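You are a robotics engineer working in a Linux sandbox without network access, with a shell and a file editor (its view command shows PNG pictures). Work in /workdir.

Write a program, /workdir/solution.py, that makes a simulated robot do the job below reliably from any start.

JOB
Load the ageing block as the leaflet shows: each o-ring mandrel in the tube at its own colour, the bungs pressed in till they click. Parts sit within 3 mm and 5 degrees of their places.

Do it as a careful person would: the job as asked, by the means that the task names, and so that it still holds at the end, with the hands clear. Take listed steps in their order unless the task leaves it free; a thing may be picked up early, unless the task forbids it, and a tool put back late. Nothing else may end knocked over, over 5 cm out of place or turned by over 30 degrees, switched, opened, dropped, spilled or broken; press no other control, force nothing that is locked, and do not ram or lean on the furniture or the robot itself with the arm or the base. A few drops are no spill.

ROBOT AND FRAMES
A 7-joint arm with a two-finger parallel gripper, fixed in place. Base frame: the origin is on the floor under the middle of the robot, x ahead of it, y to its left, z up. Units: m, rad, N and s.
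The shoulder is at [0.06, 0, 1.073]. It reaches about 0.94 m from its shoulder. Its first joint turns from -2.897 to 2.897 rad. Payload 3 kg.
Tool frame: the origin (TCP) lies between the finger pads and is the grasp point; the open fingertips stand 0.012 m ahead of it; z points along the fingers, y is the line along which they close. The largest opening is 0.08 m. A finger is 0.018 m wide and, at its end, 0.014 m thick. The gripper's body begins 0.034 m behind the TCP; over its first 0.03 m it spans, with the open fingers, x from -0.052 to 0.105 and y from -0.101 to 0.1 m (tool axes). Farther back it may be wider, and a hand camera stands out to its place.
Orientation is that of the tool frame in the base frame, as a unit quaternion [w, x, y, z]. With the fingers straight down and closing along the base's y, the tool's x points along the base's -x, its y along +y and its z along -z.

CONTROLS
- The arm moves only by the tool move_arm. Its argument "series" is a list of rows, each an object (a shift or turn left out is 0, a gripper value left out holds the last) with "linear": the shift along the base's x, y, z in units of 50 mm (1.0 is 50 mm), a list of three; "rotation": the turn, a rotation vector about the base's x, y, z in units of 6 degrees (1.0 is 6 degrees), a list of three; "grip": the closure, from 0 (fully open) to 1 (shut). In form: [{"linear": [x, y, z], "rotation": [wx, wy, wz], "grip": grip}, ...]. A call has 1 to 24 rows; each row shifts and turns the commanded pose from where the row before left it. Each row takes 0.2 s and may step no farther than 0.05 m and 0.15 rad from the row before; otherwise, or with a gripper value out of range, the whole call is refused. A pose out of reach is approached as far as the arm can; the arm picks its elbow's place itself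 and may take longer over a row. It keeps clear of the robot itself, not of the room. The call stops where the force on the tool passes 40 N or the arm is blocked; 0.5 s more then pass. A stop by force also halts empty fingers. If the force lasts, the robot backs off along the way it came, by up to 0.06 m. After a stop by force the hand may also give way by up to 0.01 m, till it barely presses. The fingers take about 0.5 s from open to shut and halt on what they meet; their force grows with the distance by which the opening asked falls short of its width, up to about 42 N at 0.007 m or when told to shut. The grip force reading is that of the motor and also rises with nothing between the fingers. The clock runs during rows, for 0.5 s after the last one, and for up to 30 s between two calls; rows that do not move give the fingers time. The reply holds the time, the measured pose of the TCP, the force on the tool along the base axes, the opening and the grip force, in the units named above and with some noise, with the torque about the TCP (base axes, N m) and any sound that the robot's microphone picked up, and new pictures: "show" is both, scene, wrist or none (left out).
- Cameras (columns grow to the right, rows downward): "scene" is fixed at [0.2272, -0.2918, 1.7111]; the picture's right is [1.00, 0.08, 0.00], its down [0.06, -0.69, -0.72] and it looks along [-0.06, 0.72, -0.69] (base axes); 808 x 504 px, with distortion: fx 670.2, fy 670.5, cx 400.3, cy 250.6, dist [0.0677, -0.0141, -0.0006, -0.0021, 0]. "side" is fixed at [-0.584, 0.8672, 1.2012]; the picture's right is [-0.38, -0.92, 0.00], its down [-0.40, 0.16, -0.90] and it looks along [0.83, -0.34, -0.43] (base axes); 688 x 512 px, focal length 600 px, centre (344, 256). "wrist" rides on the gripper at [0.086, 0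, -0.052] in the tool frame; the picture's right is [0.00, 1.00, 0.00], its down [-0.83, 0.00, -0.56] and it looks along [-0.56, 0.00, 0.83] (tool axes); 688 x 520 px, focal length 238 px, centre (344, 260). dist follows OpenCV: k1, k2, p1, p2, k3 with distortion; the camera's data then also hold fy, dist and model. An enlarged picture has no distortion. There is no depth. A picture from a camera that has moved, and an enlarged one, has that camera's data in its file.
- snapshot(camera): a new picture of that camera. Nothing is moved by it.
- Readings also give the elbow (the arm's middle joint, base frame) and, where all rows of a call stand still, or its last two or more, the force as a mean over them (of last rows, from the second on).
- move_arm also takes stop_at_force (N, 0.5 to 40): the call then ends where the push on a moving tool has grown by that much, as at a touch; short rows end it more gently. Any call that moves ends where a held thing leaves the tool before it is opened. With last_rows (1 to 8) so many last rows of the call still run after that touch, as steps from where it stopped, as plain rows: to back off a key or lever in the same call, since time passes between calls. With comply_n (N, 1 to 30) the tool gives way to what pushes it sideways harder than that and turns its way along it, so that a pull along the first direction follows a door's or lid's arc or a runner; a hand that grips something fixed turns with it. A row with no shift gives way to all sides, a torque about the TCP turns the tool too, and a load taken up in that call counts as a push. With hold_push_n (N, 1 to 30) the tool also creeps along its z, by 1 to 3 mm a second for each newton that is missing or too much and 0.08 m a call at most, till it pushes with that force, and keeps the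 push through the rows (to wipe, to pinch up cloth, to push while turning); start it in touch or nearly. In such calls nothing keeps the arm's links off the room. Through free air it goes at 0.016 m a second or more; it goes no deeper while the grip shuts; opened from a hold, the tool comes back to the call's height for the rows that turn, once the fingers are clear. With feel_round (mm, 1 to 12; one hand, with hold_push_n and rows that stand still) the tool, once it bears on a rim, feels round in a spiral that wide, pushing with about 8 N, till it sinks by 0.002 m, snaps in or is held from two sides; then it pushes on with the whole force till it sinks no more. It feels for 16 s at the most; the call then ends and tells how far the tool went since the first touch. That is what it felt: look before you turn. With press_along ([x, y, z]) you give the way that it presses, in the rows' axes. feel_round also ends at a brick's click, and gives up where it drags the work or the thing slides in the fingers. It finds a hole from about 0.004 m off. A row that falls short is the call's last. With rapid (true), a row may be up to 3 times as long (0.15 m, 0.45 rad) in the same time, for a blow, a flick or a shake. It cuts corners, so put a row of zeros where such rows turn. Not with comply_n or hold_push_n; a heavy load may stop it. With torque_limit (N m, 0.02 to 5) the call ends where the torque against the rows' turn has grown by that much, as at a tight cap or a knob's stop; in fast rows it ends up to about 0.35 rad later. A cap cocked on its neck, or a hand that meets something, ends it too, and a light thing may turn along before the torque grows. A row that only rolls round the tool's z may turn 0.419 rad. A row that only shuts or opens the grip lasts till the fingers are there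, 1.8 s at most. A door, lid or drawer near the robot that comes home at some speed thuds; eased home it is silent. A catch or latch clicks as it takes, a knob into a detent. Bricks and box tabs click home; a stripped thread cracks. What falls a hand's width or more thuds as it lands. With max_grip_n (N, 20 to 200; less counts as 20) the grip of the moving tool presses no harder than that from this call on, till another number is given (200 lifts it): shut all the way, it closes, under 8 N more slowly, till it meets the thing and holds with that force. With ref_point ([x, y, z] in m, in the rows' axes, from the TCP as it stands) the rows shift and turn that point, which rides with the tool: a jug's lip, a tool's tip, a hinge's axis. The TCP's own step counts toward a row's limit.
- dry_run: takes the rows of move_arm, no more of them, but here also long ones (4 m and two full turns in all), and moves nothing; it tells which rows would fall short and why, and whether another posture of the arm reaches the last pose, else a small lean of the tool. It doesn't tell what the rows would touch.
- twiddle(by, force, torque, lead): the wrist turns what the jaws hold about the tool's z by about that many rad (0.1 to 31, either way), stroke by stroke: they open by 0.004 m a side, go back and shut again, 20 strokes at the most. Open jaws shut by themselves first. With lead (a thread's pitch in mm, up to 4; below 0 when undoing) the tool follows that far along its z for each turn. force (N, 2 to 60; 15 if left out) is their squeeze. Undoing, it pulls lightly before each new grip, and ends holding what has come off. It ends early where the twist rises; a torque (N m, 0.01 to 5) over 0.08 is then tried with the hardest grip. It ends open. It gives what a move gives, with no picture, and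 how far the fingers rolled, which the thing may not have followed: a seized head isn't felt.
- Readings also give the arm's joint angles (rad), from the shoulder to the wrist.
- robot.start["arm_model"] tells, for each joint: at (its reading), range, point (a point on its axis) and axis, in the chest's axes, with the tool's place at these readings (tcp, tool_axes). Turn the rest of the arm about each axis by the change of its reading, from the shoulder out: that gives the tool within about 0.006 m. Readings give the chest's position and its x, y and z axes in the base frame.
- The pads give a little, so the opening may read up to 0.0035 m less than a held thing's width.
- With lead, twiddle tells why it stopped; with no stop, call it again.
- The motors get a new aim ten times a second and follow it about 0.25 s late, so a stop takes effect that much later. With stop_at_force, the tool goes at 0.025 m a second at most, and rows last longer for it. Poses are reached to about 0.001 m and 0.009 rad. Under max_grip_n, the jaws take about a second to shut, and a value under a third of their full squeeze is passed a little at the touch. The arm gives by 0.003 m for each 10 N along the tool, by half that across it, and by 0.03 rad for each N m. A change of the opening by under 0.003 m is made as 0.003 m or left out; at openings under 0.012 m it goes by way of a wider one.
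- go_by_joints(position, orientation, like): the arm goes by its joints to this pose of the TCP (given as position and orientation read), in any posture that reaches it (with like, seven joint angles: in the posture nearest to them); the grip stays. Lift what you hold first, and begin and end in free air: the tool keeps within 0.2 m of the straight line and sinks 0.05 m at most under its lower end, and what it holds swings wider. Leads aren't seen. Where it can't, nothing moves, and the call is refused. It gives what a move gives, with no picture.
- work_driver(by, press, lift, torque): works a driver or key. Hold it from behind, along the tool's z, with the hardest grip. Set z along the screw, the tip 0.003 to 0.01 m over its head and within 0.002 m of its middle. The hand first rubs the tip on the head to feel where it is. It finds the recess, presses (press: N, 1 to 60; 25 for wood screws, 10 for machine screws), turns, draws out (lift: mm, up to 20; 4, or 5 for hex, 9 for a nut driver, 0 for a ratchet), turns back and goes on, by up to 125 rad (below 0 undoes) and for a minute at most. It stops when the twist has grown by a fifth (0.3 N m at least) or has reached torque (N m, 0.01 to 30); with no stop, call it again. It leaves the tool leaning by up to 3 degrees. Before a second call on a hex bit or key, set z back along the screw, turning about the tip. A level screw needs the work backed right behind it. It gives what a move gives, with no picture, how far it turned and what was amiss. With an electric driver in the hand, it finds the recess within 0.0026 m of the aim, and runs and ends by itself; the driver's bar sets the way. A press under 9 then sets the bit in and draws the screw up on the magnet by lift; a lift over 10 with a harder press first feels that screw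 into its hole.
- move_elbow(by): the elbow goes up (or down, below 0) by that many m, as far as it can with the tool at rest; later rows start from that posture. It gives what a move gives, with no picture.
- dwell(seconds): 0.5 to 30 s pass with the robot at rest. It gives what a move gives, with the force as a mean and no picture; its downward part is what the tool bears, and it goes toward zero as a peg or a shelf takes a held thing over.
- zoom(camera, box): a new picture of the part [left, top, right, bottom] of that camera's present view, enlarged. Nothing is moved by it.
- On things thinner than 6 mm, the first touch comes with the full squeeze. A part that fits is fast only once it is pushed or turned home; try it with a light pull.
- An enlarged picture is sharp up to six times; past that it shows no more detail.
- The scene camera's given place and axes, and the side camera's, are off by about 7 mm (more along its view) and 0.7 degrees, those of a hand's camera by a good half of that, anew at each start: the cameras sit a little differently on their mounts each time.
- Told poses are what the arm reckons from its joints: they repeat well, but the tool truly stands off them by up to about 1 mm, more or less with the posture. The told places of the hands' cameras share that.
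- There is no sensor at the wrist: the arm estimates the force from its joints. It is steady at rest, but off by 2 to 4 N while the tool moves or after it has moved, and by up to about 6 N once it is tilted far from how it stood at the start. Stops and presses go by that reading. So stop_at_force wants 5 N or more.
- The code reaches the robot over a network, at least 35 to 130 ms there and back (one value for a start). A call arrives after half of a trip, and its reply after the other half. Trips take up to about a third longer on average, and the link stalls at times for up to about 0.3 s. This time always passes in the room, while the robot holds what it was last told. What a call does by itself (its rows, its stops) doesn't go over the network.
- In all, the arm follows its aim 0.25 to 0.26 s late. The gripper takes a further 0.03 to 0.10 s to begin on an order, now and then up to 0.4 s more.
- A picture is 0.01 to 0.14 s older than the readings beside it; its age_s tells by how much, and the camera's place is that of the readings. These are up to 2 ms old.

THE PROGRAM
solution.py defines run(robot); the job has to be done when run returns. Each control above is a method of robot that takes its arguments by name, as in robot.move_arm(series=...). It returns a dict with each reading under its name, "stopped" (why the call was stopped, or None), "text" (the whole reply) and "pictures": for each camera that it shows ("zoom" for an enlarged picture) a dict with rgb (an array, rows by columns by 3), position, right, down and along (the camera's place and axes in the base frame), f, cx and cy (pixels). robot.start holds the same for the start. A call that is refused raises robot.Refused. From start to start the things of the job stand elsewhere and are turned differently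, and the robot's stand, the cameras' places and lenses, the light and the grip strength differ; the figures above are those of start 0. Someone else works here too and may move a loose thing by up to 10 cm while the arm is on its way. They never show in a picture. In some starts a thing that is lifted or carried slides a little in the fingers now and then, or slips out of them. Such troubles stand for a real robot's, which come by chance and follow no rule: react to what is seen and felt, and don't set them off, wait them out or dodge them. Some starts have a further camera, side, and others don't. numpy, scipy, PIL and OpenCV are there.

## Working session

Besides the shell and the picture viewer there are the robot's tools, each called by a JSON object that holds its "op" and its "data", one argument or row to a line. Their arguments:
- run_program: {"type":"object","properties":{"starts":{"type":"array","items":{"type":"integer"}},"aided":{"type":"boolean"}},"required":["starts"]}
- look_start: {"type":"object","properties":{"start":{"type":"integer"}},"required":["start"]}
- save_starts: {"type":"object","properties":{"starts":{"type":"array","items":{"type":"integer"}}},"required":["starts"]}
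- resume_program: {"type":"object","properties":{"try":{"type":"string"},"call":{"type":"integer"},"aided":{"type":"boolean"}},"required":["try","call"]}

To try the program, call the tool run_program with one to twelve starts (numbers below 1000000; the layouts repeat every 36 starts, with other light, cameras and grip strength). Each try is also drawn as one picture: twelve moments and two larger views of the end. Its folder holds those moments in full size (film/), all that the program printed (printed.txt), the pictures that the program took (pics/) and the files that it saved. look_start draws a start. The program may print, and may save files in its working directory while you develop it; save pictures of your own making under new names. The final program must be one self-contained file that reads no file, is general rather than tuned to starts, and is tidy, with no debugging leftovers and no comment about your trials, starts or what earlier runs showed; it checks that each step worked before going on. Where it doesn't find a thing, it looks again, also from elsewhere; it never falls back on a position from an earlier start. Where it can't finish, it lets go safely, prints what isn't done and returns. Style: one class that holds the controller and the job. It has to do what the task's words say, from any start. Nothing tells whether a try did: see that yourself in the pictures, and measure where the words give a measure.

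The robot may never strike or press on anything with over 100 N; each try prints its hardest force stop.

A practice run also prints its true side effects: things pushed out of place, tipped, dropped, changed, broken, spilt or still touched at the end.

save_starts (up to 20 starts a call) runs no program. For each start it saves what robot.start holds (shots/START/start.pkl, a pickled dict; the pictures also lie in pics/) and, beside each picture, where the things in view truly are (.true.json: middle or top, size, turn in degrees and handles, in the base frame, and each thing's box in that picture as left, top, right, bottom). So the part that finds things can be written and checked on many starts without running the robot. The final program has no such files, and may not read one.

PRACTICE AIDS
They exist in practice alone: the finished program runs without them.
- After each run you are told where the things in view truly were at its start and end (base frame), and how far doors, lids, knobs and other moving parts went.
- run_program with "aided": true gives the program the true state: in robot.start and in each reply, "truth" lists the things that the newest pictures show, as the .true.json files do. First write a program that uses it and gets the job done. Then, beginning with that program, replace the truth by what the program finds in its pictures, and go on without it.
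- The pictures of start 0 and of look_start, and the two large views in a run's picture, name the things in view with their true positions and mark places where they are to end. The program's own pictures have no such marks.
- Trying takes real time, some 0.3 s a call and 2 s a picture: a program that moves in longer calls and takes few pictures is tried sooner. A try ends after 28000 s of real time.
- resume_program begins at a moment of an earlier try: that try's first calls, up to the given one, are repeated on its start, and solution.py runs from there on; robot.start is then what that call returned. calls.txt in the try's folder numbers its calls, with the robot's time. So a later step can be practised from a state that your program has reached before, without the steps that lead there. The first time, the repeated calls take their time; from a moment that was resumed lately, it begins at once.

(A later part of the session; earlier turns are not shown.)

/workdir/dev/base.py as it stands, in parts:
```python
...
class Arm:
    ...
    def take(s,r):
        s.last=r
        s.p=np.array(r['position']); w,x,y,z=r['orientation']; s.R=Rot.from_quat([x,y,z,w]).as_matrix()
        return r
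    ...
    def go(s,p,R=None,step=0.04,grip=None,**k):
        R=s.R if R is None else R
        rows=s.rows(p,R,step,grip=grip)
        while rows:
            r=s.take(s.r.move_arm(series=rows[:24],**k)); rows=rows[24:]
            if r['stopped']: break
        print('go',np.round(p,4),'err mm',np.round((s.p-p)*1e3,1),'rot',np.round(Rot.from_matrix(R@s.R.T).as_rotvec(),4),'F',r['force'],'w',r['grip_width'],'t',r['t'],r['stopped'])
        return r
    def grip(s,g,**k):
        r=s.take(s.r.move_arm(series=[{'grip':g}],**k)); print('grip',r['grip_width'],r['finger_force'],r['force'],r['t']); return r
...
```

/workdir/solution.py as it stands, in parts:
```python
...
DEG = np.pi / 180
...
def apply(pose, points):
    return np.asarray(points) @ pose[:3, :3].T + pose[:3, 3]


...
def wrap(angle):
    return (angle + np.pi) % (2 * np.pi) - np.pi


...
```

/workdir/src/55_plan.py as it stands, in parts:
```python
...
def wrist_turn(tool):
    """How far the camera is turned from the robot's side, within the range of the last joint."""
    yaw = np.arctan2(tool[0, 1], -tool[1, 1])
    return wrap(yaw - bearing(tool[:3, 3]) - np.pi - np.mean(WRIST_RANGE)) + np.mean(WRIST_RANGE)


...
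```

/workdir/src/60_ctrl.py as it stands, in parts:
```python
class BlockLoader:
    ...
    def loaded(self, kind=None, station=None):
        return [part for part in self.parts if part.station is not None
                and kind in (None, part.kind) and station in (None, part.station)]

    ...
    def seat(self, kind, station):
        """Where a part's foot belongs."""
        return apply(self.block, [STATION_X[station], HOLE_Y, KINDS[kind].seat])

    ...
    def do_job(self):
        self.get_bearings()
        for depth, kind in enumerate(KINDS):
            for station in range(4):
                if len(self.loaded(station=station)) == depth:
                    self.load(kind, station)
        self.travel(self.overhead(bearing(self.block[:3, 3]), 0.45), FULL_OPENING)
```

```bash
cd /workdir && cat > dev/wrap.py <<'EOF'


import pickle, time, traceback
np.set_printoptions(precision=1, suppress=True, linewidth=200)
LOG = []
LINES = []
def say(*a):
    LINES.append(" ".join(str(x) for x in a))

class Proxy:
    def __init__(s, robot):
        s._r = robot; s.start = robot.start; s.Refused = robot.Refused; s.n = 0; s.texts = []; s.truth = robot.start.get("truth"); s.t = 0
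    def __getattr__(s, name):
        f = getattr(s._r, name)
        def g(**k):
            r = f(**k); s.n += 1
            if r.get("truth"): s.truth = r["truth"]
            s.t = r.get("t", s.t)
            s.texts.append(f"#{s.n} {name} { {a: (len(b) if a == 'series' else b) for a, b in k.items()} } " + " | ".join(f"{a}={r[a]}" for a in r if a not in ("text", "pictures", "truth", "chest position", "chest axes", "elbow", "moment", "orientation") and r[a] is not None and not a.startswith("joints allow")))
            if name == "dry_run": s.texts.append(r["text"])
            if r.get("heard"): say("   heard", r["heard"], "call", s.n)
            if r.get("stopped") and "as much as was asked" not in r["stopped"]: say("   STOP", s.n, r["stopped"][:150])
            return r
        return g

def _wrapfit(name):
    f = globals()[name]
    def g(view, *a, **k):
        import copy
        a0 = copy.deepcopy(a)
        pose, sup = f(view, *a, **k)
        LOG.append((name, view.call, view.tool, view.opening, view.mount, view.load, a0, k, pose, sup))
        if name == "fit_held":
            G = np.linalg.inv(view.tool) @ pose; L = [0, 0, KINDS[a[0].kind].length]
            say(f"   held#{view.call} {sup:.2f} dfoot", (G - a[1])[:3, 3] * 1e3, "dtop", (apply(G, L) - apply(a[1], L)) * 1e3)
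        elif name == "fit_standing":
            L = [0, 0, KINDS[a[0].kind].length]
            say(f"   {a[0].kind}#{view.call} {sup:.2f} dfoot", (pose - a0[0].pose)[:3, 3] * 1e3, "dtop", (apply(pose, L) - apply(a0[0].pose, L)) * 1e3)
        else:
            say(f"   block#{view.call} {sup:.2f} d", (pose - a0[0])[:3, 3] * 1e3)
        return pose, sup
    globals()[name] = g
for _n in ("fit_held", "fit_standing", "fit_block"): _wrapfit(_n)

class Probe(BlockLoader):
    def tag(s, v):
        v.call = s.robot.n; v.mount = s.mount; LOG.append(("view", v.call, v.tool, v.opening)); return v
    def look(s): return s.tag(super().look())
    def zoom(s, *a): return s.tag(super().zoom(*a))
    def read_bench(s, views):
        LOG.append(("read_bench", [v.call for v in views], s.mount, s.block, s.bench_colour, pickle.loads(pickle.dumps([vars(p) for p in s.loaded()]))))
        super().read_bench(views)
        say("bench", list(s.holders), " ".join(f"{(p.colour or p.kind)[:3]}{'' if p.pose[2,2]>.9 else '~'}:{p.score:.2f}" for p in s.parts if p.station is None), "mount", s.mount[:3] * 1e3, "z", round(s.bench, 4))
    def choose_grasp(s, kind, station):
        t = time.time(); part, hold = super().choose_grasp(kind, station); tool = part.pose @ hold
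        say(f"{kind} {station} call {s.robot.n} t {s.robot.t}: at", (part.pose[:3, 3] * 1e3).round(), "turn", round(wrist_turn(tool) / DEG), "lean", round(np.arcsin(-tool[2, 0]) / DEG), "plan s", round(time.time() - t, 1))
        return part, hold
    def insert(s, station):
        r = super().insert(station)
        kind = s.held.kind
        say("   in: turn", round(wrist_turn(s.tool) / DEG), "foot-seat", ((s.tool @ s.grip)[:3, 3] - s.seat(kind, station)) * 1e3, "w", s.opening)
        return r
    def press(s):
        super().press()
        say("   pressed: foot z", round(((s.tool @ s.grip)[2, 3] - s.seat("bung", 0)[2]) * 1e3, 1))

def print(*a):
    say("!!", *a); NOTES.append(f"[{PROXY.n}] " + " ".join(str(x) for x in a))
NOTES = []

def run(robot):
    global PROXY
    import builtins
    PROXY = Proxy(robot); t = time.time(); job = Probe(PROXY)
    try:
        job.do_job()
    except Exception:
        NOTES.append(traceback.format_exc()[-900:])
    open("detail.txt", "w").write("\n".join(LINES + NOTES)); open("texts.txt", "w").write("\n".join(PROXY.texts))
    pickle.dump(LOG, open("log.pkl", "wb"))
    builtins.print("\n".join(NOTES[-12:])); builtins.print("loaded", len(job.loaded()), "calls", PROXY.n, "real", round(time.time() - t))
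EOF
cat > mk.sh <<'EOF'
#!/bin/bash
cd /workdir
if [ "$1" = final ]; then cat src/*.py > solution.py; else cat $(ls src/*.py | grep -v 90_run) dev/wrap.py > solution.py; fi
python3 -m pyflakes solution.py 2>/dev/null; python3 -c "import ast;ast.parse(open('solution.py').read())"; wc -l solution.py
EOF
chmod +x mk.sh && ./mk.sh
```

```text
1420 solution.py
```

{"op": "run_program", "data": {
  "starts": [0],
  "aided": true
}}

```text
start 0: the program ran to its end; ended at 444 s after 263 calls; force stops 3, the hardest at 52 N; side effects: ab tube1 is still touched; ab bung1 is still touched; picture: runs/009_start0/film.png
truly, at the start (base frame, m): ageing block middle [0.205, 0.624, 0.757], turned -33.0 degrees; ageing tube middle [-0.149, 0.755, 0.772], turned 0.0 degrees; ageing tube middle [0.018, 0.573, 0.772], turned -115.0 degrees; ageing tube middle [0.026, 0.82, 0.776], turned 64.0 degrees; ageing tube middle [0.084, 0.793, 0.776], turned 64.0 degrees; o-ring mandrel middle [0.413, 0.41, 0.762], turned 16.0 degrees; o-ring mandrel middle [0.257, 0.331, 0.762], turned 50.0 degrees; o-ring mandrel middle [0.385, 0.358, 0.762], turned -17.0 degrees; o-ring mandrel middle [0.336, 0.336, 0.762], turned 86.0 degrees; vent pipe middle [0.274, 0.464, 0.766], turned 49.0 degrees; vent pipe middle [0.309, 0.434, 0.766], turned 49.0 degrees; vent pipe middle [0.304, 0.499, 0.766], turned 49.0 degrees; vent pipe middle [0.339, 0.469, 0.766], turned 49.0 degrees; bored bung middle [0.087, 0.56, 0.742], turned 27.0 degrees; bored bung middle [0.141, 0.424, 0.742], turned 150.0 degrees; bored bung middle [0.062, 0.617, 0.742], turned -122.0 degrees
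truly, at the end (base frame, m): ageing block middle [0.205, 0.624, 0.757], turned -33.0 degrees; ageing tube middle [0.187, 0.648, 0.787], turned -9.0 degrees; ageing tube middle [0.139, 0.68, 0.788], turned -132.0 degrees; ageing tube middle [0.281, 0.585, 0.787], turned 76.0 degrees; ageing tube middle [0.234, 0.616, 0.787], turned 25.0 degrees; o-ring mandrel middle [0.14, 0.68, 0.781], turned 66.0 degrees; o-ring mandrel middle [0.187, 0.649, 0.781], turned 51.0 degrees; o-ring mandrel middle [0.234, 0.617, 0.781], turned -4.0 degrees; o-ring mandrel middle [0.351, 0.308, 0.741], turned 6.0 degrees; vent pipe middle [0.274, 0.464, 0.766], turned 49.0 degrees; vent pipe middle [0.309, 0.434, 0.766], turned 49.0 degrees; vent pipe middle [0.304, 0.499, 0.766], turned 49.0 degrees; vent pipe middle [0.339, 0.469, 0.766], turned 49.0 degrees; bored bung middle [0.087, 0.56, 0.742], turned 27.0 degrees; bored bung middle [0.139, 0.682, 0.83], turned 168.0 degrees; bored bung middle [0.062, 0.617, 0.742], turned -122.0 degrees
[175] green station, mandrel: the mandrel slipped out of the fingers
[187] green station, mandrel: no mandrel is to be seen
[199] green station, mandrel: no mandrel is to be seen
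[211] green station, mandrel: no mandrel is to be seen
[226] green station, mandrel: the mandrel has been moved
[238] green station, mandrel: no mandrel is to be seen
[263] red station, bung: the bung doesn't click
Traceback (most recent call last):
  File "solution.py", line 1415, in run
    job.do_job()
    ~~~~~~~~~~^^
  File "solution.py", line 1338, in do_job
    self.load(kind, station)
    ~~~~~~~~~^^^^^^^^^^^^^^^
  File "solution.py", line 1324, in load
    self.press()
    ~~~~~~~~~~^^
  File "solution.py", line 1403, in press
    super().press()
    ~~~~~~~~~~~~~^^
  File "solution.py", line 1296, in press
    raise RuntimeError("the bung doesn't click")
RuntimeError: the bung doesn't click

loaded 7 calls 263 real 383
```

```bash
cd /workdir && cat runs/009_start0/detail.txt | head -120 | cut -c1-170; tail -22 runs/009_start0/texts.txt | cut -c1-330
```

```text
   block#29 0.99 d [-4.1  2.5 -3.4]
   block#31 0.99 d [-9.6  5.8 -2.1]
   block#33 0.97 d [-4.2  3.1 -1.3]
   block#35 0.97 d [-5.9 -4.3 -3.2]
   block#37 0.99 d [-4.6  1.3 -3.9]
   block#25 0.95 d [-0.9 -0.4  0. ]
bench ['rack', 'stand'] tub:0.52 tub:0.46 tub:0.40 tub:0.38 red:0.73 bla:0.68 blu:0.68 gre:0.66 bun:0.89 bun:0.89 bun:0.86 bun:0.85 pip:0.65 pip:0.61 pip:0.57 pip:0.52 mo
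tube 0 call 38 t 63.9: at [ 17. 574. 730.] turn -4 lean 0 plan s 3.0
   tube#41 0.52 dfoot [ 1.  -0.4 -0. ] dtop [ 1.  -0.4 -0. ]
   tube#46 0.45 dfoot [0.5 0.3 0.1] dtop [0.5 0.3 0.1]
   block#49 0.98 d [ 0.2 -0.4  0. ]
   held#50 0.55 dfoot [-0.2 -0.2 -0.4] dtop [ 0.7 -0.2 -0.4]
   held#50 0.55 dfoot [-0.2 -0.2 -0.4] dtop [ 0.7 -0.2 -0.4]
   block#50 0.99 d [ 0.4 -0.4  0. ]
   in: turn -14 foot-seat [0.1 0.2 0.3] w 0.0299
   tube#55 0.59 dfoot [ 0.3 -0.5 -0.1] dtop [ 0.3 -0.6 -0.1]
tube 1 call 56 t 95.4: at [-151.  755.  730.] turn 4 lean 12 plan s 0.3
   tube#59 0.55 dfoot [ 1.6 -0.3 -0.1] dtop [ 1.6 -0.3 -0.1]
   tube#64 0.52 dfoot [0.3 0.7 0.3] dtop [0.3 0.7 0.3]
   block#67 0.99 d [ 0.2 -0.4  0. ]
   held#68 0.54 dfoot [-0.1  0.  -0.3] dtop [ 0.4 -0.  -0.4]
   held#68 0.54 dfoot [-0.1  0.  -0.3] dtop [ 0.4 -0.  -0.4]
   block#68 0.99 d [ 0.  -0.4  0. ]
   in: turn 21 foot-seat [0.6 0.5 0.3] w 0.0295
   tube#73 0.60 dfoot [ 0.5 -0.4  0.2] dtop [ 0.5 -0.4  0.2]
tube 2 call 74 t 123.1: at [ 82. 796. 734.] turn 52 lean 12 plan s 0.4
   tube#77 0.49 dfoot [ 2.3 -2.9 -0. ] dtop [ 2.3 -2.9 -0. ]
   tube#81 0.52 dfoot [-0.5  0.2  0.2] dtop [-0.5  0.2  0.2]
   block#84 0.98 d [-0.3 -0.4  0. ]
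   held#85 0.45 dfoot [-0.1  0.1 -0.4] dtop [-0.2  0.1 -0.4]
   held#85 0.45 dfoot [-0.1  0.1 -0.4] dtop [-0.2  0.1 -0.4]
   block#85 0.99 d [-0.3 -0.2  0. ]
   in: turn 26 foot-seat [0.  0.6 0.4] w 0.029
   tube#90 0.60 dfoot [0.3 0.1 0. ] dtop [0.3 0.1 0. ]
tube 3 call 91 t 148.2: at [ 26. 824. 734.] turn -2 lean 24 plan s 0.3
   tube#94 0.59 dfoot [-0.1 -3.8 -0.1] dtop [-0.1 -3.8 -0.1]
   tube#98 0.53 dfoot [0.1 1.  0.3] dtop [0.1 1.  0.3]
   block#102 0.98 d [-0.3 -0.4  0. ]
   held#103 0.45 dfoot [ 0.8 -0.1 -0.4] dtop [ 0.7 -0.1 -0.4]
   held#103 0.45 dfoot [ 0.8 -0.1 -0.4] dtop [ 0.7 -0.1 -0.4]
   block#103 0.99 d [-0.3 -0.5  0. ]
   in: turn 31 foot-seat [-0.   0.1  0. ] w 0.0299
   tube#109 0.55 dfoot [-0.1 -0.3 -0.1] dtop [-0.1 -0.3 -0.1]
mandrel 0 call 110 t 176.8: at [412. 410. 730.] turn 1 lean 0 plan s 0.2
   mandrel#113 0.76 dfoot [ 0.9  0.4 -0.1] dtop [ 0.9  0.3 -0.1]
   mandrel#117 0.77 dfoot [ 0.9  0.4 -0.1] dtop [ 0.9  0.4 -0.1]
   block#121 0.98 d [ 0.1 -0.1  0. ]
   held#122 0.71 dfoot [-0.1 -0.3  0.4] dtop [-0.9 -0.3  0.4]
   tube#122 0.51 dfoot [-0.4  0.2  0. ] dtop [-0.4  0.2  0. ]
   in: turn -14 foot-seat [-0.4 -0.1 32.3] w 0.013
   mandrel#127 0.57 dfoot [ 1.  -0.  -0.1] dtop [ 1.  -0.  -0.1]
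mandrel 1 call 128 t 203.3: at [256. 331. 730.] turn 1 lean 0 plan s 0.2
   mandrel#131 0.80 dfoot [ 0.6  0.9 -0.1] dtop [ 0.6  0.8 -0.1]
   mandrel#135 0.78 dfoot [0.3 0.1 0. ] dtop [0.3 0.1 0. ]
   block#138 0.98 d [ 0.2 -0.1  0. ]
   held#139 0.73 dfoot [-0.6 -0.4  0.5] dtop [-1.3 -0.4  0.6]
   tube#139 0.51 dfoot [-0.2 -0.   0. ] dtop [-0.2 -0.   0. ]
   in: turn -9 foot-seat [ 0.3 -0.3 32.5] w 0.013
   mandrel#145 0.60 dfoot [0.5 0.7 0.3] dtop [0.5 0.7 0.3]
mandrel 2 call 146 t 230.0: at [385. 359. 730.] turn 2 lean 0 plan s 0.2
   mandrel#149 0.78 dfoot [ 0.3 -0.3 -0.1] dtop [ 0.3 -0.3 -0.1]
   mandrel#153 0.78 dfoot [ 0.4  0.2 -0.1] dtop [ 0.4  0.2 -0.1]
   block#156 0.98 d [-0.1  0.2  0. ]
   held#157 0.69 dfoot [-0.4 -0.2  1.2] dtop [-1.8 -0.3  1.2]
   tube#157 0.51 dfoot [-0.5  0.1  0. ] dtop [-0.5  0.1  0. ]
   in: turn -4 foot-seat [-0.2  0.2 32.3] w 0.013
   mandrel#163 0.53 dfoot [ 0.1  0.8 -0.3] dtop [ 0.1  0.8 -0.3]
mandrel 3 call 164 t 256.5: at [335. 337. 730.] turn -1 lean 0 plan s 0.2
   mandrel#167 0.76 dfoot [ 0.6 -0.6 -0.1] dtop [ 0.6 -0.6 -0.1]
   mandrel#173 0.75 dfoot [ 0.5  0.1 -0.2] dtop [ 0.5  0.1 -0.2]
   heard thud call 175
   STOP 175 stopped in row 11: the held thing left the tool; the commanded pose is now the measured one
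!! green station, mandrel: the mandrel slipped out of the fingers
   block#185 0.95 d [-0.7  0.3  0. ]
bench ['rack', 'stand'] bun:0.88 bun:0.87 bun:0.87 bun:0.87 pip:0.60 pip:0.60 pip:0.55 pip:0.52 mount [ 0.9  4.5 -4.6] z 0.73
!! green station, mandrel: no mandrel is to be seen
   block#197 0.96 d [ 0.2 -0.1  0. ]
bench ['rack', 'stand'] bun:0.90 bun:0.87 bun:0.86 bun:0.86 pip:0.63 pip:0.58 pip:0.55 pip:0.52 mount [ 0.9  4.5 -4.6] z 0.73
!! green station, mandrel: no mandrel is to be seen
   block#209 0.96 d [-0.6 -0.7  0. ]
bench ['rack', 'stand'] bun:0.89 bun:0.89 bun:0.86 bun:0.86 pip:0.63 pip:0.62 pip:0.54 pip:0.50 mount [ 0.9  4.5 -4.6] z 0.73
!! green station, mandrel: no mandrel is to be seen
   block#221 0.96 d [-0.3  0.2  0. ]
bench ['rack', 'stand'] gre:0.36 bun:0.89 bun:0.88 bun:0.88 bun:0.87 pip:0.63 pip:0.58 pip:0.54 pip:0.52 mount [ 0.9  4.5 -4.6] z 0.73
mandrel 3 call 224 t 373.9: at [353. 286. 730.] turn -4 lean 0 plan s 1.3
!! green station, mandrel: the mandrel has been moved
   block#236 0.95 d [-0.8  0.3  0. ]
bench ['rack', 'stand'] bun:0.88 bun:0.86 bun:0.85 bun:0.85 pip:0.63 pip:0.56 pip:0.54 pip:0.53 mount [ 0.9  4.5 -4.6] z 0.73
!! green station, mandrel: no mandrel is to be seen
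bung 0 call 239 t 406.0: at [140. 424. 730.] turn 1 lean 0 plan s 1.4
   bung#243 0.87 dfoot [ 0.4  0.2 -0.1] dtop [ 0.4  0.2 -0.1]
   bung#247 0.79 dfoot [0.3 0.5 0.1] dtop [0.3 0.5 0.1]
   block#250 0.99 d [ 0.2 -0.4  0. ]
   held#251 0.68 dfoot [-0.5 -0.  -0.7] dtop [-0.  -0.  -0.7]
   tube#251 0.49 dfoot [-0.2 -0.3  0. ] dtop [-0.1 -0.3  0. ]
   in: turn 17 foot-seat [ 0.5 -0.5  0.6] w 0.0301
   STOP 258 stopped in row 3: the force on the tool passed its limit at 43 N (the readings are from after the stop); the commanded pose is now the measured one
   STOP 260 stopped in row 6: the force on the tool passed its limit at 42 N (the readings are from after the stop); the commanded pose is now the measured one
   STOP 262 stopped in row 5: the force on the tool passed its limit at 52 N (the readings are from after the stop); the commanded pose is now the measured one
!! red station, bung: the bung doesn't click
[175] green station, mandrel: the mandrel slipped out of the fingers
[187] green station, mandrel: no mandrel is to be seen
[199] green station, mandrel: no mandrel is to be seen
[211] green station, mandrel: no mandrel is to be seen
[226] green station, mandrel: the mandrel has been moved
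[238] green station, mandrel: no mandrel is to be seen
[263] red station, bung: the bung doesn't click
Traceback (most recent call last):
  File "solution.py", line 1415, in run
    job.do_job()
    ~~~~~~~~~~^^
  File "solution.py", line 1338, in do_job
    self.load(kind, station)
    ~~~~~~~~~^^^^^^^^^^^^^^^
  File "solution.py", line 1324, in load
    self.press()
    ~~~~~~~~~~^^
  File "solution.py", line 1403, in press
    super().press()
    ~~~~~~~~~~~~~^^
#242 snapshot {'camera': 'wrist'} taken=
#243 zoom {'camera': 'wrist', 'box': [281, 223, 391, 333]} 4.73 times; it has an f, cx and cy of its own=
#244 move_arm {'series': 5} t=418.4 | position=[0.1414, 0.4237, 0.7738] | force=[-0.2, 1.3, 0.0] | mean force=[-0.26, 1.26, -0.15] | grip_width=0.049 | finger_force=0.0 | joint angles=[1.974, 0.417, -0.463, 2.545, 0.686, 0.288, -0.52]
#245 move_arm {'series': 5, 'stop_at_force': 8} t=420.1 | position=[0.1412, 0.4239, 0.7518] | force=[-1.0, -0.5, 0.1] | grip_width=0.049 | finger_force=0.1 | joint angles=[1.899, 0.48, -0.372, 2.513, 0.759, 0.246, -0.579]
#246 move_arm {'series': 3} t=421.3 | position=[0.1411, 0.4237, 0.7519] | force=[-0.9, -0.6, 0.9] | mean force=[-0.82, -0.51, 0.81] | grip_width=0.049 | finger_force=0.1 | joint angles=[1.888, 0.478, -0.36, 2.517, 0.775, 0.234, -0.586]
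#247 zoom {'camera': 'wrist', 'box': [261, 266, 407, 412]} 3.56 times; it has an f, cx and cy of its own=
#248 move_arm {'series': 1} t=422.5 | position=[0.1408, 0.4237, 0.7519] | force=[-0.9, -0.3, 0.8] | mean force=[-0.9, -0.59, 0.66] | grip_width=0.0245 | finger_force=42.1 | joint angles=[1.883, 0.476, -0.356, 2.517, 0.777, 0.237, -0.59]
#249 move_arm {'series': 19} t=426.9 | position=[0.1386, 0.6786, 0.8793] | force=[-0.1, -0.4, -0.2] | mean force=[-0.22, -0.07, -0.14] | grip_width=0.0245 | finger_force=42.2 | joint angles=[1.929, 0.719, -0.564, 1.653, 0.468, 0.902, -0.559]
#250 snapshot {'camera': 'wrist'} taken=
#251 zoom {'camera': 'wrist', 'box': [247, 224, 423, 400]} 2.95 times; it has an f, cx and cy of its own=
#252 move_arm {'series': 5} t=428.9 | position=[0.1383, 0.6781, 0.8571] | force=[-0.4, -0.9, 0.2] | mean force=[-0.3, -0.69, 0.16] | grip_width=0.0295 | finger_force=41.4 | joint angles=[1.911, 0.761, -0.541, 1.634, 0.469, 0.897, -0.557]
#253 move_arm {'series': 9, 'stop_at_force': 8} stopped=stopped in row 9: the force on the tool changed by as much as was asked; the commanded pose now lies on the row's line, as far along as the tool got | t=431.6 | position=[0.1389, 0.6783, 0.8398] | force=[-0.5, 0.3, 1.9] | grip_width=0.0301 | finger_force=42.3 | joint angles
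#254 move_arm {'series': 3} t=432.8 | position=[0.1389, 0.6784, 0.8397] | force=[-0.5, -0.4, 8.1] | grip_width=0.0301 | finger_force=41.6 | joint angles=[1.894, 0.789, -0.52, 1.63, 0.478, 0.866, -0.562]
#255 move_arm {'series': 3} t=434.1 | position=[0.1391, 0.6788, 0.8396] | force=[-0.8, -2.8, 17.4] | grip_width=0.0301 | finger_force=42.0 | joint angles=[1.89, 0.791, -0.517, 1.625, 0.476, 0.871, -0.562]
#256 move_arm {'series': 3} t=435.3 | position=[0.1388, 0.6794, 0.8397] | force=[0.1, -6.7, 25.0] | grip_width=0.0301 | finger_force=41.6 | joint angles=[1.888, 0.792, -0.515, 1.623, 0.475, 0.869, -0.56]
#257 move_arm {'series': 3} t=436.5 | position=[0.1389, 0.6797, 0.8395] | force=[-0.1, -7.3, 33.4] | grip_width=0.0301 | finger_force=41.5 | joint angles=[1.887, 0.791, -0.513, 1.627, 0.478, 0.862, -0.562]
#258 move_arm {'series': 3} stopped=stopped in row 3: the force on the tool passed its limit at 43 N (the readings are from after the stop); the commanded pose is now the measured one | t=437.8 | position=[0.1391, 0.6802, 0.84] | force=[-0.7, -4.1, 6.7] | grip_width=0.0301 | finger_force=41.5 | joint angles=[1.881, 0.787, -0.506
#259 move_arm {'series': 1} t=438.6 | position=[0.1391, 0.6802, 0.84] | force=[-0.6, -3.4, 5.9] | mean force=[-0.71, -3.46, 5.78] | grip_width=0.0301 | finger_force=42.3 | joint angles=[1.881, 0.787, -0.506, 1.627, 0.469, 0.86, -0.559] | stops so far=1, the hardest at 43 N
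#260 move_arm {'series': 6} stopped=stopped in row 6: the force on the tool passed its limit at 42 N (the readings are from after the stop); the commanded pose is now the measured one | t=440.6 | position=[0.1396, 0.6813, 0.84] | force=[-0.8, -4.3, 6.2] | grip_width=0.0301 | finger_force=42.2 | joint angles=[1.869, 0.784, -0.49,
#261 move_arm {'series': 1} t=441.5 | position=[0.1395, 0.6813, 0.8399] | force=[-0.9, -4.9, 6.6] | mean force=[-0.9, -4.74, 6.61] | grip_width=0.0301 | finger_force=42.3 | joint angles=[1.868, 0.784, -0.49, 1.627, 0.468, 0.853, -0.56] | stops so far=2, the hardest at 43 N
#262 move_arm {'series': 6} stopped=stopped in row 5: the force on the tool passed its limit at 52 N (the readings are from after the stop); the commanded pose is now the measured one | t=442.9 | position=[0.1392, 0.682, 0.8386] | force=[-0.2, -4.0, 3.3] | grip_width=0.0301 | finger_force=41.7 | joint angles=[1.855, 0.778, -0.47
#263 move_arm {'series': 1} t=443.7 | position=[0.1391, 0.6822, 0.8386] | force=[-0.1, -5.0, 5.0] | mean force=[-0.19, -5.03, 5.06] | grip_width=0.0301 | finger_force=42.1 | joint angles=[1.855, 0.78, -0.473, 1.632, 0.461, 0.838, -0.56] | stops so far=3, the hardest at 52 N
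```

View /workdir/runs/009_start0/film.png

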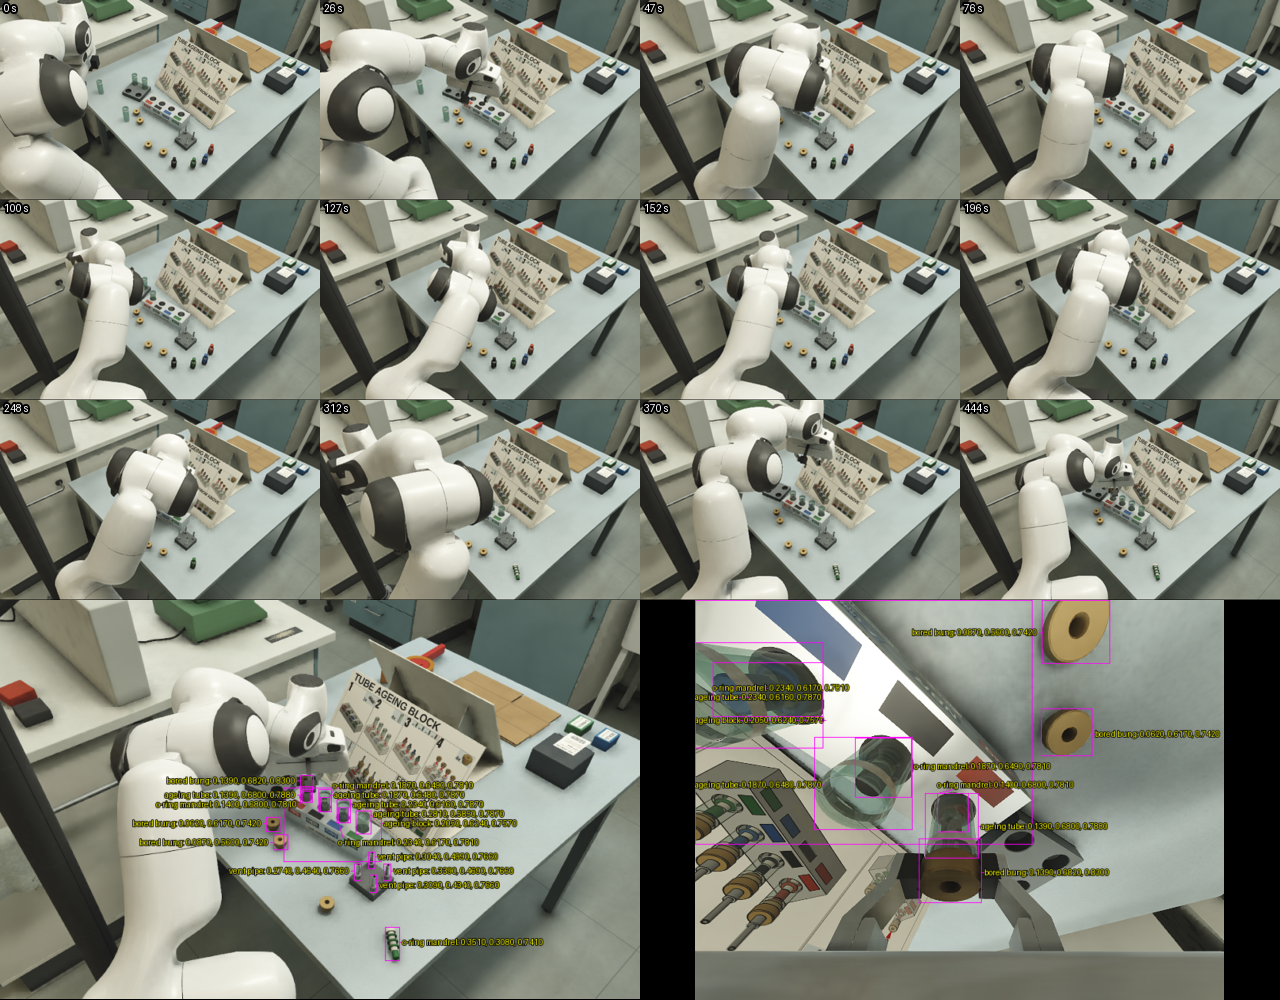

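```bash
cd /workdir && cat dev/base.py > solution.py && cat >> solution.py <<'EOF'
def run(robot):
    a=Arm(robot)
    for k in range(22):
        r=a.take(robot.move_arm(series=[{'linear':[0,0,-.03]}],show='wrist' if k%2==0 else 'none'))
        b=[(t['name'][-4:],t['centre'],t['tilt']) for t in r.get('truth',[]) if t['centre'][2]>.785 and abs(t['centre'][0]-.139)<.01]
        print(r['position'],r['force'],r['grip_width'],r.get('heard'),b if k%2==0 else '')
        if r['stopped']: break
EOF
```

```text
(no output)
```

{"op": "resume_program", "data": {
  "try": "009_start0",
  "call": 252,
  "aided": true
}}

```text
start 0: the program ran to its end; ended at 447 s after 22 calls; force stops 0; side effects: ab bung1 is still touched; picture: runs/010_start0/film.png
truly, at the start (base frame, m): ageing block middle [0.205, 0.624, 0.757], turned -33.0 degrees; ageing tube middle [-0.149, 0.755, 0.772], turned 0.0 degrees; ageing tube middle [0.018, 0.573, 0.772], turned -115.0 degrees; ageing tube middle [0.026, 0.82, 0.776], turned 64.0 degrees; ageing tube middle [0.084, 0.793, 0.776], turned 64.0 degrees; o-ring mandrel middle [0.413, 0.41, 0.762], turned 16.0 degrees; o-ring mandrel middle [0.257, 0.331, 0.762], turned 50.0 degrees; o-ring mandrel middle [0.385, 0.358, 0.762], turned -17.0 degrees; o-ring mandrel middle [0.336, 0.336, 0.762], turned 86.0 degrees; vent pipe middle [0.274, 0.464, 0.766], turned 49.0 degrees; vent pipe middle [0.309, 0.434, 0.766], turned 49.0 degrees; vent pipe middle [0.304, 0.499, 0.766], turned 49.0 degrees; vent pipe middle [0.339, 0.469, 0.766], turned 49.0 degrees; bored bung middle [0.087, 0.56, 0.742], turned 27.0 degrees; bored bung middle [0.141, 0.424, 0.742], turned 150.0 degrees; bored bung middle [0.062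, 0.617, 0.742], turned -122.0 degrees
truly, at the end (base frame, m): ageing block middle [0.205, 0.624, 0.757], turned -33.0 degrees; ageing tube middle [0.187, 0.648, 0.787], turned -9.0 degrees; ageing tube middle [0.139, 0.68, 0.787], turned -134.0 degrees; ageing tube middle [0.281, 0.584, 0.787], turned 76.0 degrees; ageing tube middle [0.234, 0.616, 0.787], turned 25.0 degrees; o-ring mandrel middle [0.14, 0.68, 0.781], turned 64.0 degrees; o-ring mandrel middle [0.187, 0.649, 0.781], turned 51.0 degrees; o-ring mandrel middle [0.234, 0.617, 0.781], turned -4.0 degrees; o-ring mandrel middle [0.351, 0.308, 0.741], turned 6.0 degrees; vent pipe middle [0.274, 0.464, 0.766], turned 49.0 degrees; vent pipe middle [0.309, 0.434, 0.766], turned 49.0 degrees; vent pipe middle [0.304, 0.499, 0.766], turned 49.0 degrees; vent pipe middle [0.339, 0.469, 0.766], turned 49.0 degrees; bored bung middle [0.087, 0.56, 0.742], turned 27.0 degrees; bored bung middle [0.139, 0.681, 0.83], turned 167.0 degrees; bored bung middle [0.062, 0.617, 0.742], turned -122.0 degrees
[0.1385, 0.6782, 0.8562] [-0.4, -0.7, -0.2] 0.0301 None [('tube', [0.139, 0.679, 0.787], 0), ('bung', [0.138, 0.679, 0.846], 1)]
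[0.1382, 0.6781, 0.8543] [-0.5, -0.5, 0.2] 0.0301 None 
[0.1384, 0.6781, 0.853] [-0.5, -0.2, 0.3] 0.0301 None [('tube', [0.139, 0.679, 0.787], 0), ('bung', [0.138, 0.679, 0.843], 1)]
[0.1383, 0.678, 0.8516] [-0.6, 0.2, 0.4] 0.0301 None 
[0.1386, 0.678, 0.8494] [-0.7, 0.2, 0.4] 0.0301 None [('tube', [0.139, 0.679, 0.787], 0), ('bung', [0.138, 0.679, 0.839], 1)]
[0.1385, 0.678, 0.8483] [-0.4, 0.2, 0.6] 0.0301 None 
[0.1386, 0.6779, 0.8472] [-0.6, -0.6, -0.1] 0.0301 None [('tube', [0.139, 0.679, 0.787], 0), ('bung', [0.138, 0.679, 0.837], 1)]
[0.1386, 0.678, 0.8448] [-0.6, -1.0, 0.4] 0.0301 None 
[0.1385, 0.6783, 0.8438] [-0.6, -1.2, 0.6] 0.0301 None [('tube', [0.139, 0.679, 0.787], 0), ('bung', [0.138, 0.679, 0.834], 1)]
[0.1386, 0.6779, 0.8428] [-0.3, -0.9, 1.0] 0.0301 None 
[0.1387, 0.6779, 0.8414] [-0.6, -1.0, 0.9] 0.0301 None [('tube', [0.139, 0.679, 0.787], 0), ('bung', [0.138, 0.679, 0.831], 1)]
[0.1386, 0.6783, 0.8398] [-0.6, -0.8, 3.3] 0.0301 None 
[0.1387, 0.6785, 0.8398] [-1.1, -0.8, 5.2] 0.0301 None [('tube', [0.139, 0.679, 0.787], 0), ('bung', [0.138, 0.68, 0.83], 1)]
[0.1386, 0.6788, 0.8397] [-0.7, -1.1, 6.5] 0.0301 None 
[0.1387, 0.6787, 0.8396] [-0.6, -1.8, 10.4] 0.0301 None [('tube', [0.139, 0.679, 0.787], 0), ('bung', [0.138, 0.68, 0.83], 0)]
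[0.1387, 0.6788, 0.8396] [-0.7, -2.2, 11.9] 0.0301 None 
[0.1389, 0.6791, 0.8399] [-0.8, -3.3, 15.7] 0.0301 None [('tube', [0.139, 0.679, 0.787], 1), ('bung', [0.139, 0.68, 0.83], 1)]
[0.1389, 0.6792, 0.8399] [-1.1, -4.7, 17.6] 0.0301 None 
[0.1391, 0.6793, 0.8398] [-1.0, -6.2, 21.4] 0.0301 None [('tube', [0.139, 0.68, 0.787], 1), ('bung', [0.139, 0.68, 0.83], 1)]
[0.1391, 0.6791, 0.8398] [-1.0, -4.9, 22.7] 0.0301 None 
[0.1393, 0.6792, 0.8398] [-0.8, -6.0, 26.5] 0.0301 None [('tube', [0.139, 0.68, 0.787], 0), ('bung', [0.139, 0.68, 0.83], 0)]
[0.1392, 0.6794, 0.8398] [-0.3, -8.9, 29.0] 0.0301 None
```

```bash
cd /workdir && cat dev/base.py | sed "s/^        print('go'.*/        pass/" > solution.py && cat >> solution.py <<'EOF'
def run(robot):
    a=Arm(robot)
    hold=.018
    p=a.p.copy(); p[2]=.73+hold; a.go(p); a.grip(1)
    p[2]=.89; a.go(p); a.go([.1386,.6786,.89]); a.take(robot.dwell(seconds=8)); print('waited',a.last['grip_width'])
    a.go([.1386,.6786,.83+hold+.018]); 
    out=[]
    for k in range(34):
        r=a.take(robot.move_arm(series=[{'linear':[0,0,-.04]}]))
        out.append(f"{(r['position'][2]-hold-.818)*1e3:.1f}/{r['force'][2]:.0f}N/{r['grip_width']*1e3:.1f}{r.get('heard') or ''}")
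        if r['stopped'] or r.get('heard'): break
    print(' '.join(out))
EOF
```

```text
(no output)
```

{"op": "resume_program", "data": {
  "try": "009_start0",
  "call": 247
}}

```text
start 0: the program ran to its end; ended at 457 s after 31 calls; force stops 2, the hardest at 40 N; side effects: ab tube1 is still touched; ab bung1 is still touched; picture: runs/011_start0/film.png
truly, at the start (base frame, m): ageing block middle [0.205, 0.624, 0.757], turned -33.0 degrees; ageing tube middle [-0.149, 0.755, 0.772], turned 0.0 degrees; ageing tube middle [0.018, 0.573, 0.772], turned -115.0 degrees; ageing tube middle [0.026, 0.82, 0.776], turned 64.0 degrees; ageing tube middle [0.084, 0.793, 0.776], turned 64.0 degrees; o-ring mandrel middle [0.413, 0.41, 0.762], turned 16.0 degrees; o-ring mandrel middle [0.257, 0.331, 0.762], turned 50.0 degrees; o-ring mandrel middle [0.385, 0.358, 0.762], turned -17.0 degrees; o-ring mandrel middle [0.336, 0.336, 0.762], turned 86.0 degrees; vent pipe middle [0.274, 0.464, 0.766], turned 49.0 degrees; vent pipe middle [0.309, 0.434, 0.766], turned 49.0 degrees; vent pipe middle [0.304, 0.499, 0.766], turned 49.0 degrees; vent pipe middle [0.339, 0.469, 0.766], turned 49.0 degrees; bored bung middle [0.087, 0.56, 0.742], turned 27.0 degrees; bored bung middle [0.141, 0.424, 0.742], turned 150.0 degrees; bored bung middle [0.062, 0.617, 0.742], turned -122.0 degrees
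truly, at the end (base frame, m): ageing block middle [0.205, 0.624, 0.757], turned -33.0 degrees; ageing tube middle [0.187, 0.648, 0.787], turned -9.0 degrees; ageing tube middle [0.138, 0.678, 0.788], turned -135.0 degrees; ageing tube middle [0.281, 0.584, 0.787], turned 76.0 degrees; ageing tube middle [0.234, 0.616, 0.787], turned 25.0 degrees; o-ring mandrel middle [0.139, 0.678, 0.781], turned 62.0 degrees; o-ring mandrel middle [0.187, 0.649, 0.781], turned 52.0 degrees; o-ring mandrel middle [0.234, 0.616, 0.781], turned -3.0 degrees; o-ring mandrel middle [0.351, 0.308, 0.741], turned 6.0 degrees; vent pipe middle [0.274, 0.464, 0.766], turned 49.0 degrees; vent pipe middle [0.309, 0.434, 0.766], turned 49.0 degrees; vent pipe middle [0.304, 0.499, 0.766], turned 49.0 degrees; vent pipe middle [0.339, 0.469, 0.766], turned 49.0 degrees; bored bung middle [0.087, 0.56, 0.742], turned 27.0 degrees; bored bung middle [0.139, 0.678, 0.836], turned 146.0 degrees; bored bung middle [0.062, 0.617, 0.742], turned -122.0 degrees
grip 0.0247 42.1 [-1.6, -0.2, 0.1] 423.6
waited 0.0245
28.1/2N/24.5 25.8/2N/29.3 23.8/1N/30.1 21.8/1N/30.1 19.4/2N/30.1 18.3/1N/30.1 16.3/2N/30.1 14.0/2N/30.1 12.8/4N/30.1 12.7/8N/30.1 12.6/10N/30.1 12.5/13N/30.1 12.4/17N/30.1 12.4/20N/30.1 12.4/24N/30.1 12.2/27N/30.1 12.3/31N/30.1 11.4/32N/30.1 10.0/32N/30.1 8.1/29N/30.1 6.4/30N/30.2 6.1/30N/30.2 4.9/34N/30.4 4.7/38N/30.2 5.5/4N/30.2
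```

```bash
cd /workdir && cat dev/base.py | sed "s/^        print('go'.*/        pass/" > solution.py && cat >> solution.py <<'EOF'
def run(robot):
    a=Arm(robot)
    hold=.018
    def tr(r): return [(t['name'][-4:],(np.array(t['centre'])*1e3).round().astype(int).tolist(),t['tilt'],t['size']) if 'bung' in t['name'] else (np.array(t['centre'])*1e3).round().astype(int).tolist() for t in r.get('truth',[]) if 'mandrel' not in t['name'] and np.hypot(*(np.array(t['centre'][:2])-a.p[:2]))<.01]
    def show(tag):
        r=robot.zoom(camera='wrist',box=[244,240,444,420]); print(tag,(a.p*1e3).round(1),a.last['force'],a.last['grip_width'],a.last.get('heard'),tr(r))
    p=a.p.copy(); p[2]=.73+hold; a.go(p); a.grip(1); show('shut')
    p[2]=.89; a.go(p); a.go([.1386,.6786,.89]); a.take(robot.dwell(seconds=8)); show('over')
    a.go([.1386,.6786,.83+hold+.018]); 
    for k in range(34):
        r=a.take(robot.move_arm(series=[{'linear':[0,0,-.04]}]))
        if k in(3,7,9,15,19,22) or r.get('heard'): show(k)
        if r['stopped'] or r.get('heard'): break
EOF
```

```text
(no output)
```

{"op": "resume_program", "data": {
  "try": "009_start0",
  "call": 247,
  "aided": true
}}

```text
start 0: the program ran to its end; ended at 456 s after 36 calls; force stops 0; side effects: ab tube1 is still touched; ab bung1 is still touched; picture: runs/012_start0/film.png
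truly, at the start (base frame, m): ageing block middle [0.205, 0.624, 0.757], turned -33.0 degrees; ageing tube middle [-0.149, 0.755, 0.772], turned 0.0 degrees; ageing tube middle [0.018, 0.573, 0.772], turned -115.0 degrees; ageing tube middle [0.026, 0.82, 0.776], turned 64.0 degrees; ageing tube middle [0.084, 0.793, 0.776], turned 64.0 degrees; o-ring mandrel middle [0.413, 0.41, 0.762], turned 16.0 degrees; o-ring mandrel middle [0.257, 0.331, 0.762], turned 50.0 degrees; o-ring mandrel middle [0.385, 0.358, 0.762], turned -17.0 degrees; o-ring mandrel middle [0.336, 0.336, 0.762], turned 86.0 degrees; vent pipe middle [0.274, 0.464, 0.766], turned 49.0 degrees; vent pipe middle [0.309, 0.434, 0.766], turned 49.0 degrees; vent pipe middle [0.304, 0.499, 0.766], turned 49.0 degrees; vent pipe middle [0.339, 0.469, 0.766], turned 49.0 degrees; bored bung middle [0.087, 0.56, 0.742], turned 27.0 degrees; bored bung middle [0.141, 0.424, 0.742], turned 150.0 degrees; bored bung middle [0.062, 0.617, 0.742], turned -122.0 degrees
truly, at the end (base frame, m): ageing block middle [0.205, 0.624, 0.757], turned -33.0 degrees; ageing tube middle [0.187, 0.648, 0.787], turned -9.0 degrees; ageing tube middle [0.139, 0.679, 0.787], turned -123.0 degrees; ageing tube middle [0.281, 0.584, 0.787], turned 76.0 degrees; ageing tube middle [0.234, 0.616, 0.787], turned 25.0 degrees; o-ring mandrel middle [0.139, 0.678, 0.781], turned 64.0 degrees; o-ring mandrel middle [0.187, 0.649, 0.781], turned 51.0 degrees; o-ring mandrel middle [0.234, 0.617, 0.781], turned -4.0 degrees; o-ring mandrel middle [0.351, 0.308, 0.741], turned 6.0 degrees; vent pipe middle [0.274, 0.464, 0.766], turned 49.0 degrees; vent pipe middle [0.309, 0.434, 0.766], turned 49.0 degrees; vent pipe middle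 [0.304, 0.499, 0.766], turned 49.0 degrees; vent pipe middle [0.339, 0.469, 0.766], turned 49.0 degrees; bored bung middle [0.087, 0.56, 0.742], turned 27.0 degrees; bored bung middle [0.139, 0.679, 0.83], turned 147.0 degrees; bored bung middle [0.062, 0.617, 0.742], turned -122.0 degrees
grip 0.0247 41.6 [-0.4, 0.7, 1.8] 423.8
shut [140.6 424.  748.9] [-0.4, 0.7, 1.8] 0.0247 None [('bung', [140, 421, 742], 0, [0.033, 0.033, 0.024])]
over [138.8 678.5 889.8] [1.6, 0.5, 1.1] 0.0245 None [[139, 679, 787], ('bung', [138, 676, 883], 0, [0.033, 0.033, 0.024])]
3 [139.3 678.6 858. ] [-0.7, -0.7, 1.1] 0.0295 None [[139, 679, 787], ('bung', [139, 676, 851], 0, [0.033, 0.033, 0.024])]
7 [139.3 678.5 850. ] [-1.1, -1.0, 0.7] 0.0295 None [[139, 679, 787], ('bung', [139, 676, 843], 0, [0.033, 0.033, 0.024])]
9 [139.6 678.7 848.7] [-1.1, -1.6, 5.1] 0.0295 None [[139, 679, 787], ('bung', [139, 676, 842], 0, [0.033, 0.033, 0.024])]
15 [139.5 680.8 842.1] [-1.4, 0.1, 14.2] 0.0295 None [[139, 678, 787], ('bung', [139, 678, 835], 1, [0.033, 0.033, 0.024])]
19 [139.4 681.6 840.5] [-1.9, -1.4, 25.5] 0.0295 None [[139, 679, 787], ('bung', [139, 679, 834], 1, [0.033, 0.033, 0.024])]
21 [139.7 681.5 836.6] [-1.8, -2.3, 26.4] 0.0295 snap [[139, 679, 787], ('bung', [139, 679, 830], 1, [0.033, 0.033, 0.024])]
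```

```bash
cd /workdir && cat dev/base.py | sed "s/^        print('go'.*/        pass/" > solution.py && cat >> solution.py <<'EOF'
def run(robot):
    a=Arm(robot)
    def tr(r): return [((np.array(t['centre'])*1e3).round().astype(int).tolist(),t['yaw']) for t in r.get('truth',[]) if 'mandrel' not in t['name'] and np.hypot(*(np.array(t['centre'][:2])-a.p[:2]))<.01]
    p0=a.p.copy(); R0=a.R.copy()
    for yaw,dx,dy in ((0,0,0),(8,0,0),(15,0,0),(23,0,0),(30,0,0),(-15,0,0),(0,1,0),(0,0,1),(0,-1,0),(0,0,-1)):
        R=Rot.from_rotvec([0,0,np.radians(yaw)]).as_matrix()@R0; p=p0+np.array([dx,dy,0])*1e-3
        a.go(p,R); a.go(p,R)
        r=a.take(robot.move_arm(series=[{'linear':[0,0,-.03]}]*16,stop_at_force=6))
        z=robot.zoom(camera='wrist',box=[244,240,444,420])
        print(yaw,dx,dy,(a.p*1e3).round(1),r['force'],r['grip_width'],r.get('heard'),tr(z))
        a.go([a.p[0],a.p[1],p0[2]],step=.005)
EOF
```

```text
(no output)
```

{"op": "resume_program", "data": {
  "try": "009_start0",
  "call": 252,
  "aided": true
}}

```text
start 0: the program ran to its end; ended at 495 s after 50 calls; force stops 0; side effects: ab bung1 is still touched; picture: runs/013_start0/film.png
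truly, at the start (base frame, m): ageing block middle [0.205, 0.624, 0.757], turned -33.0 degrees; ageing tube middle [-0.149, 0.755, 0.772], turned 0.0 degrees; ageing tube middle [0.018, 0.573, 0.772], turned -115.0 degrees; ageing tube middle [0.026, 0.82, 0.776], turned 64.0 degrees; ageing tube middle [0.084, 0.793, 0.776], turned 64.0 degrees; o-ring mandrel middle [0.413, 0.41, 0.762], turned 16.0 degrees; o-ring mandrel middle [0.257, 0.331, 0.762], turned 50.0 degrees; o-ring mandrel middle [0.385, 0.358, 0.762], turned -17.0 degrees; o-ring mandrel middle [0.336, 0.336, 0.762], turned 86.0 degrees; vent pipe middle [0.274, 0.464, 0.766], turned 49.0 degrees; vent pipe middle [0.309, 0.434, 0.766], turned 49.0 degrees; vent pipe middle [0.304, 0.499, 0.766], turned 49.0 degrees; vent pipe middle [0.339, 0.469, 0.766], turned 49.0 degrees; bored bung middle [0.087, 0.56, 0.742], turned 27.0 degrees; bored bung middle [0.141, 0.424, 0.742], turned 150.0 degrees; bored bung middle [0.062, 0.617, 0.742], turned -122.0 degrees
truly, at the end (base frame, m): ageing block middle [0.205, 0.624, 0.757], turned -33.0 degrees; ageing tube middle [0.187, 0.648, 0.787], turned -9.0 degrees; ageing tube middle [0.138, 0.678, 0.801], turned -103.0 degrees; ageing tube middle [0.281, 0.584, 0.787], turned 76.0 degrees; ageing tube middle [0.234, 0.616, 0.787], turned 25.0 degrees; o-ring mandrel middle [0.138, 0.677, 0.795], turned 79.0 degrees; o-ring mandrel middle [0.187, 0.649, 0.781], turned 51.0 degrees; o-ring mandrel middle [0.234, 0.617, 0.781], turned -4.0 degrees; o-ring mandrel middle [0.351, 0.308, 0.741], turned 6.0 degrees; vent pipe middle [0.274, 0.464, 0.766], turned 49.0 degrees; vent pipe middle [0.309, 0.434, 0.766], turned 49.0 degrees; vent pipe middle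 [0.304, 0.499, 0.766], turned 49.0 degrees; vent pipe middle [0.339, 0.469, 0.766], turned 49.0 degrees; bored bung middle [0.087, 0.56, 0.742], turned 27.0 degrees; bored bung middle [0.138, 0.678, 0.847], turned 167.0 degrees; bored bung middle [0.062, 0.617, 0.742], turned -122.0 degrees
0 0 0 [138.8 678.5 840.1] [0.4, 0.3, 2.8] 0.0301 None [([139, 679, 787], -134.0), ([139, 679, 830], 167.0)]
8 0 0 [139.1 678.4 842.4] [0.1, -0.8, 1.5] 0.0301 None [([138, 679, 788], -134.0), ([139, 679, 832], 176.0)]
15 0 0 [138.5 678.  841.8] [0.0, -0.5, -0.2] 0.0301 None [([138, 679, 788], -133.0), ([138, 679, 832], -177.0)]
23 0 0 [138.6 679.  840. ] [-0.5, -1.6, 0.8] 0.0301 None [([138, 679, 788], -133.0), ([138, 680, 830], -170.0)]
30 0 0 [138.1 678.  842.4] [0.7, 1.1, 0.9] 0.0301 None [([138, 679, 788], -133.0), ([137, 679, 832], -163.0)]
-15 0 0 [138.  678.4 843.2] [0.7, -0.5, 2.0] 0.0301 None [([138, 679, 788], -118.0), ([138, 679, 833], 152.0)]
0 1 0 [139.5 678.2 843.1] [-0.6, 1.2, 2.5] 0.0301 None [([139, 679, 788], -103.0), ([139, 679, 833], 167.0)]
0 0 1 [138.4 679.2 843.4] [0.4, -0.5, 0.8] 0.0301 None [([138, 679, 788], -103.0), ([138, 680, 833], 167.0)]
0 -1 0 [137.6 678.2 843.3] [0.8, -0.2, 2.9] 0.0301 None [([138, 679, 788], -102.0), ([137, 679, 833], 168.0)]
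0 0 -1 [138.1 677.4 843.2] [-0.2, 0.0, 1.3] 0.0301 None [([138, 678, 788], -103.0), ([138, 678, 833], 167.0)]
```

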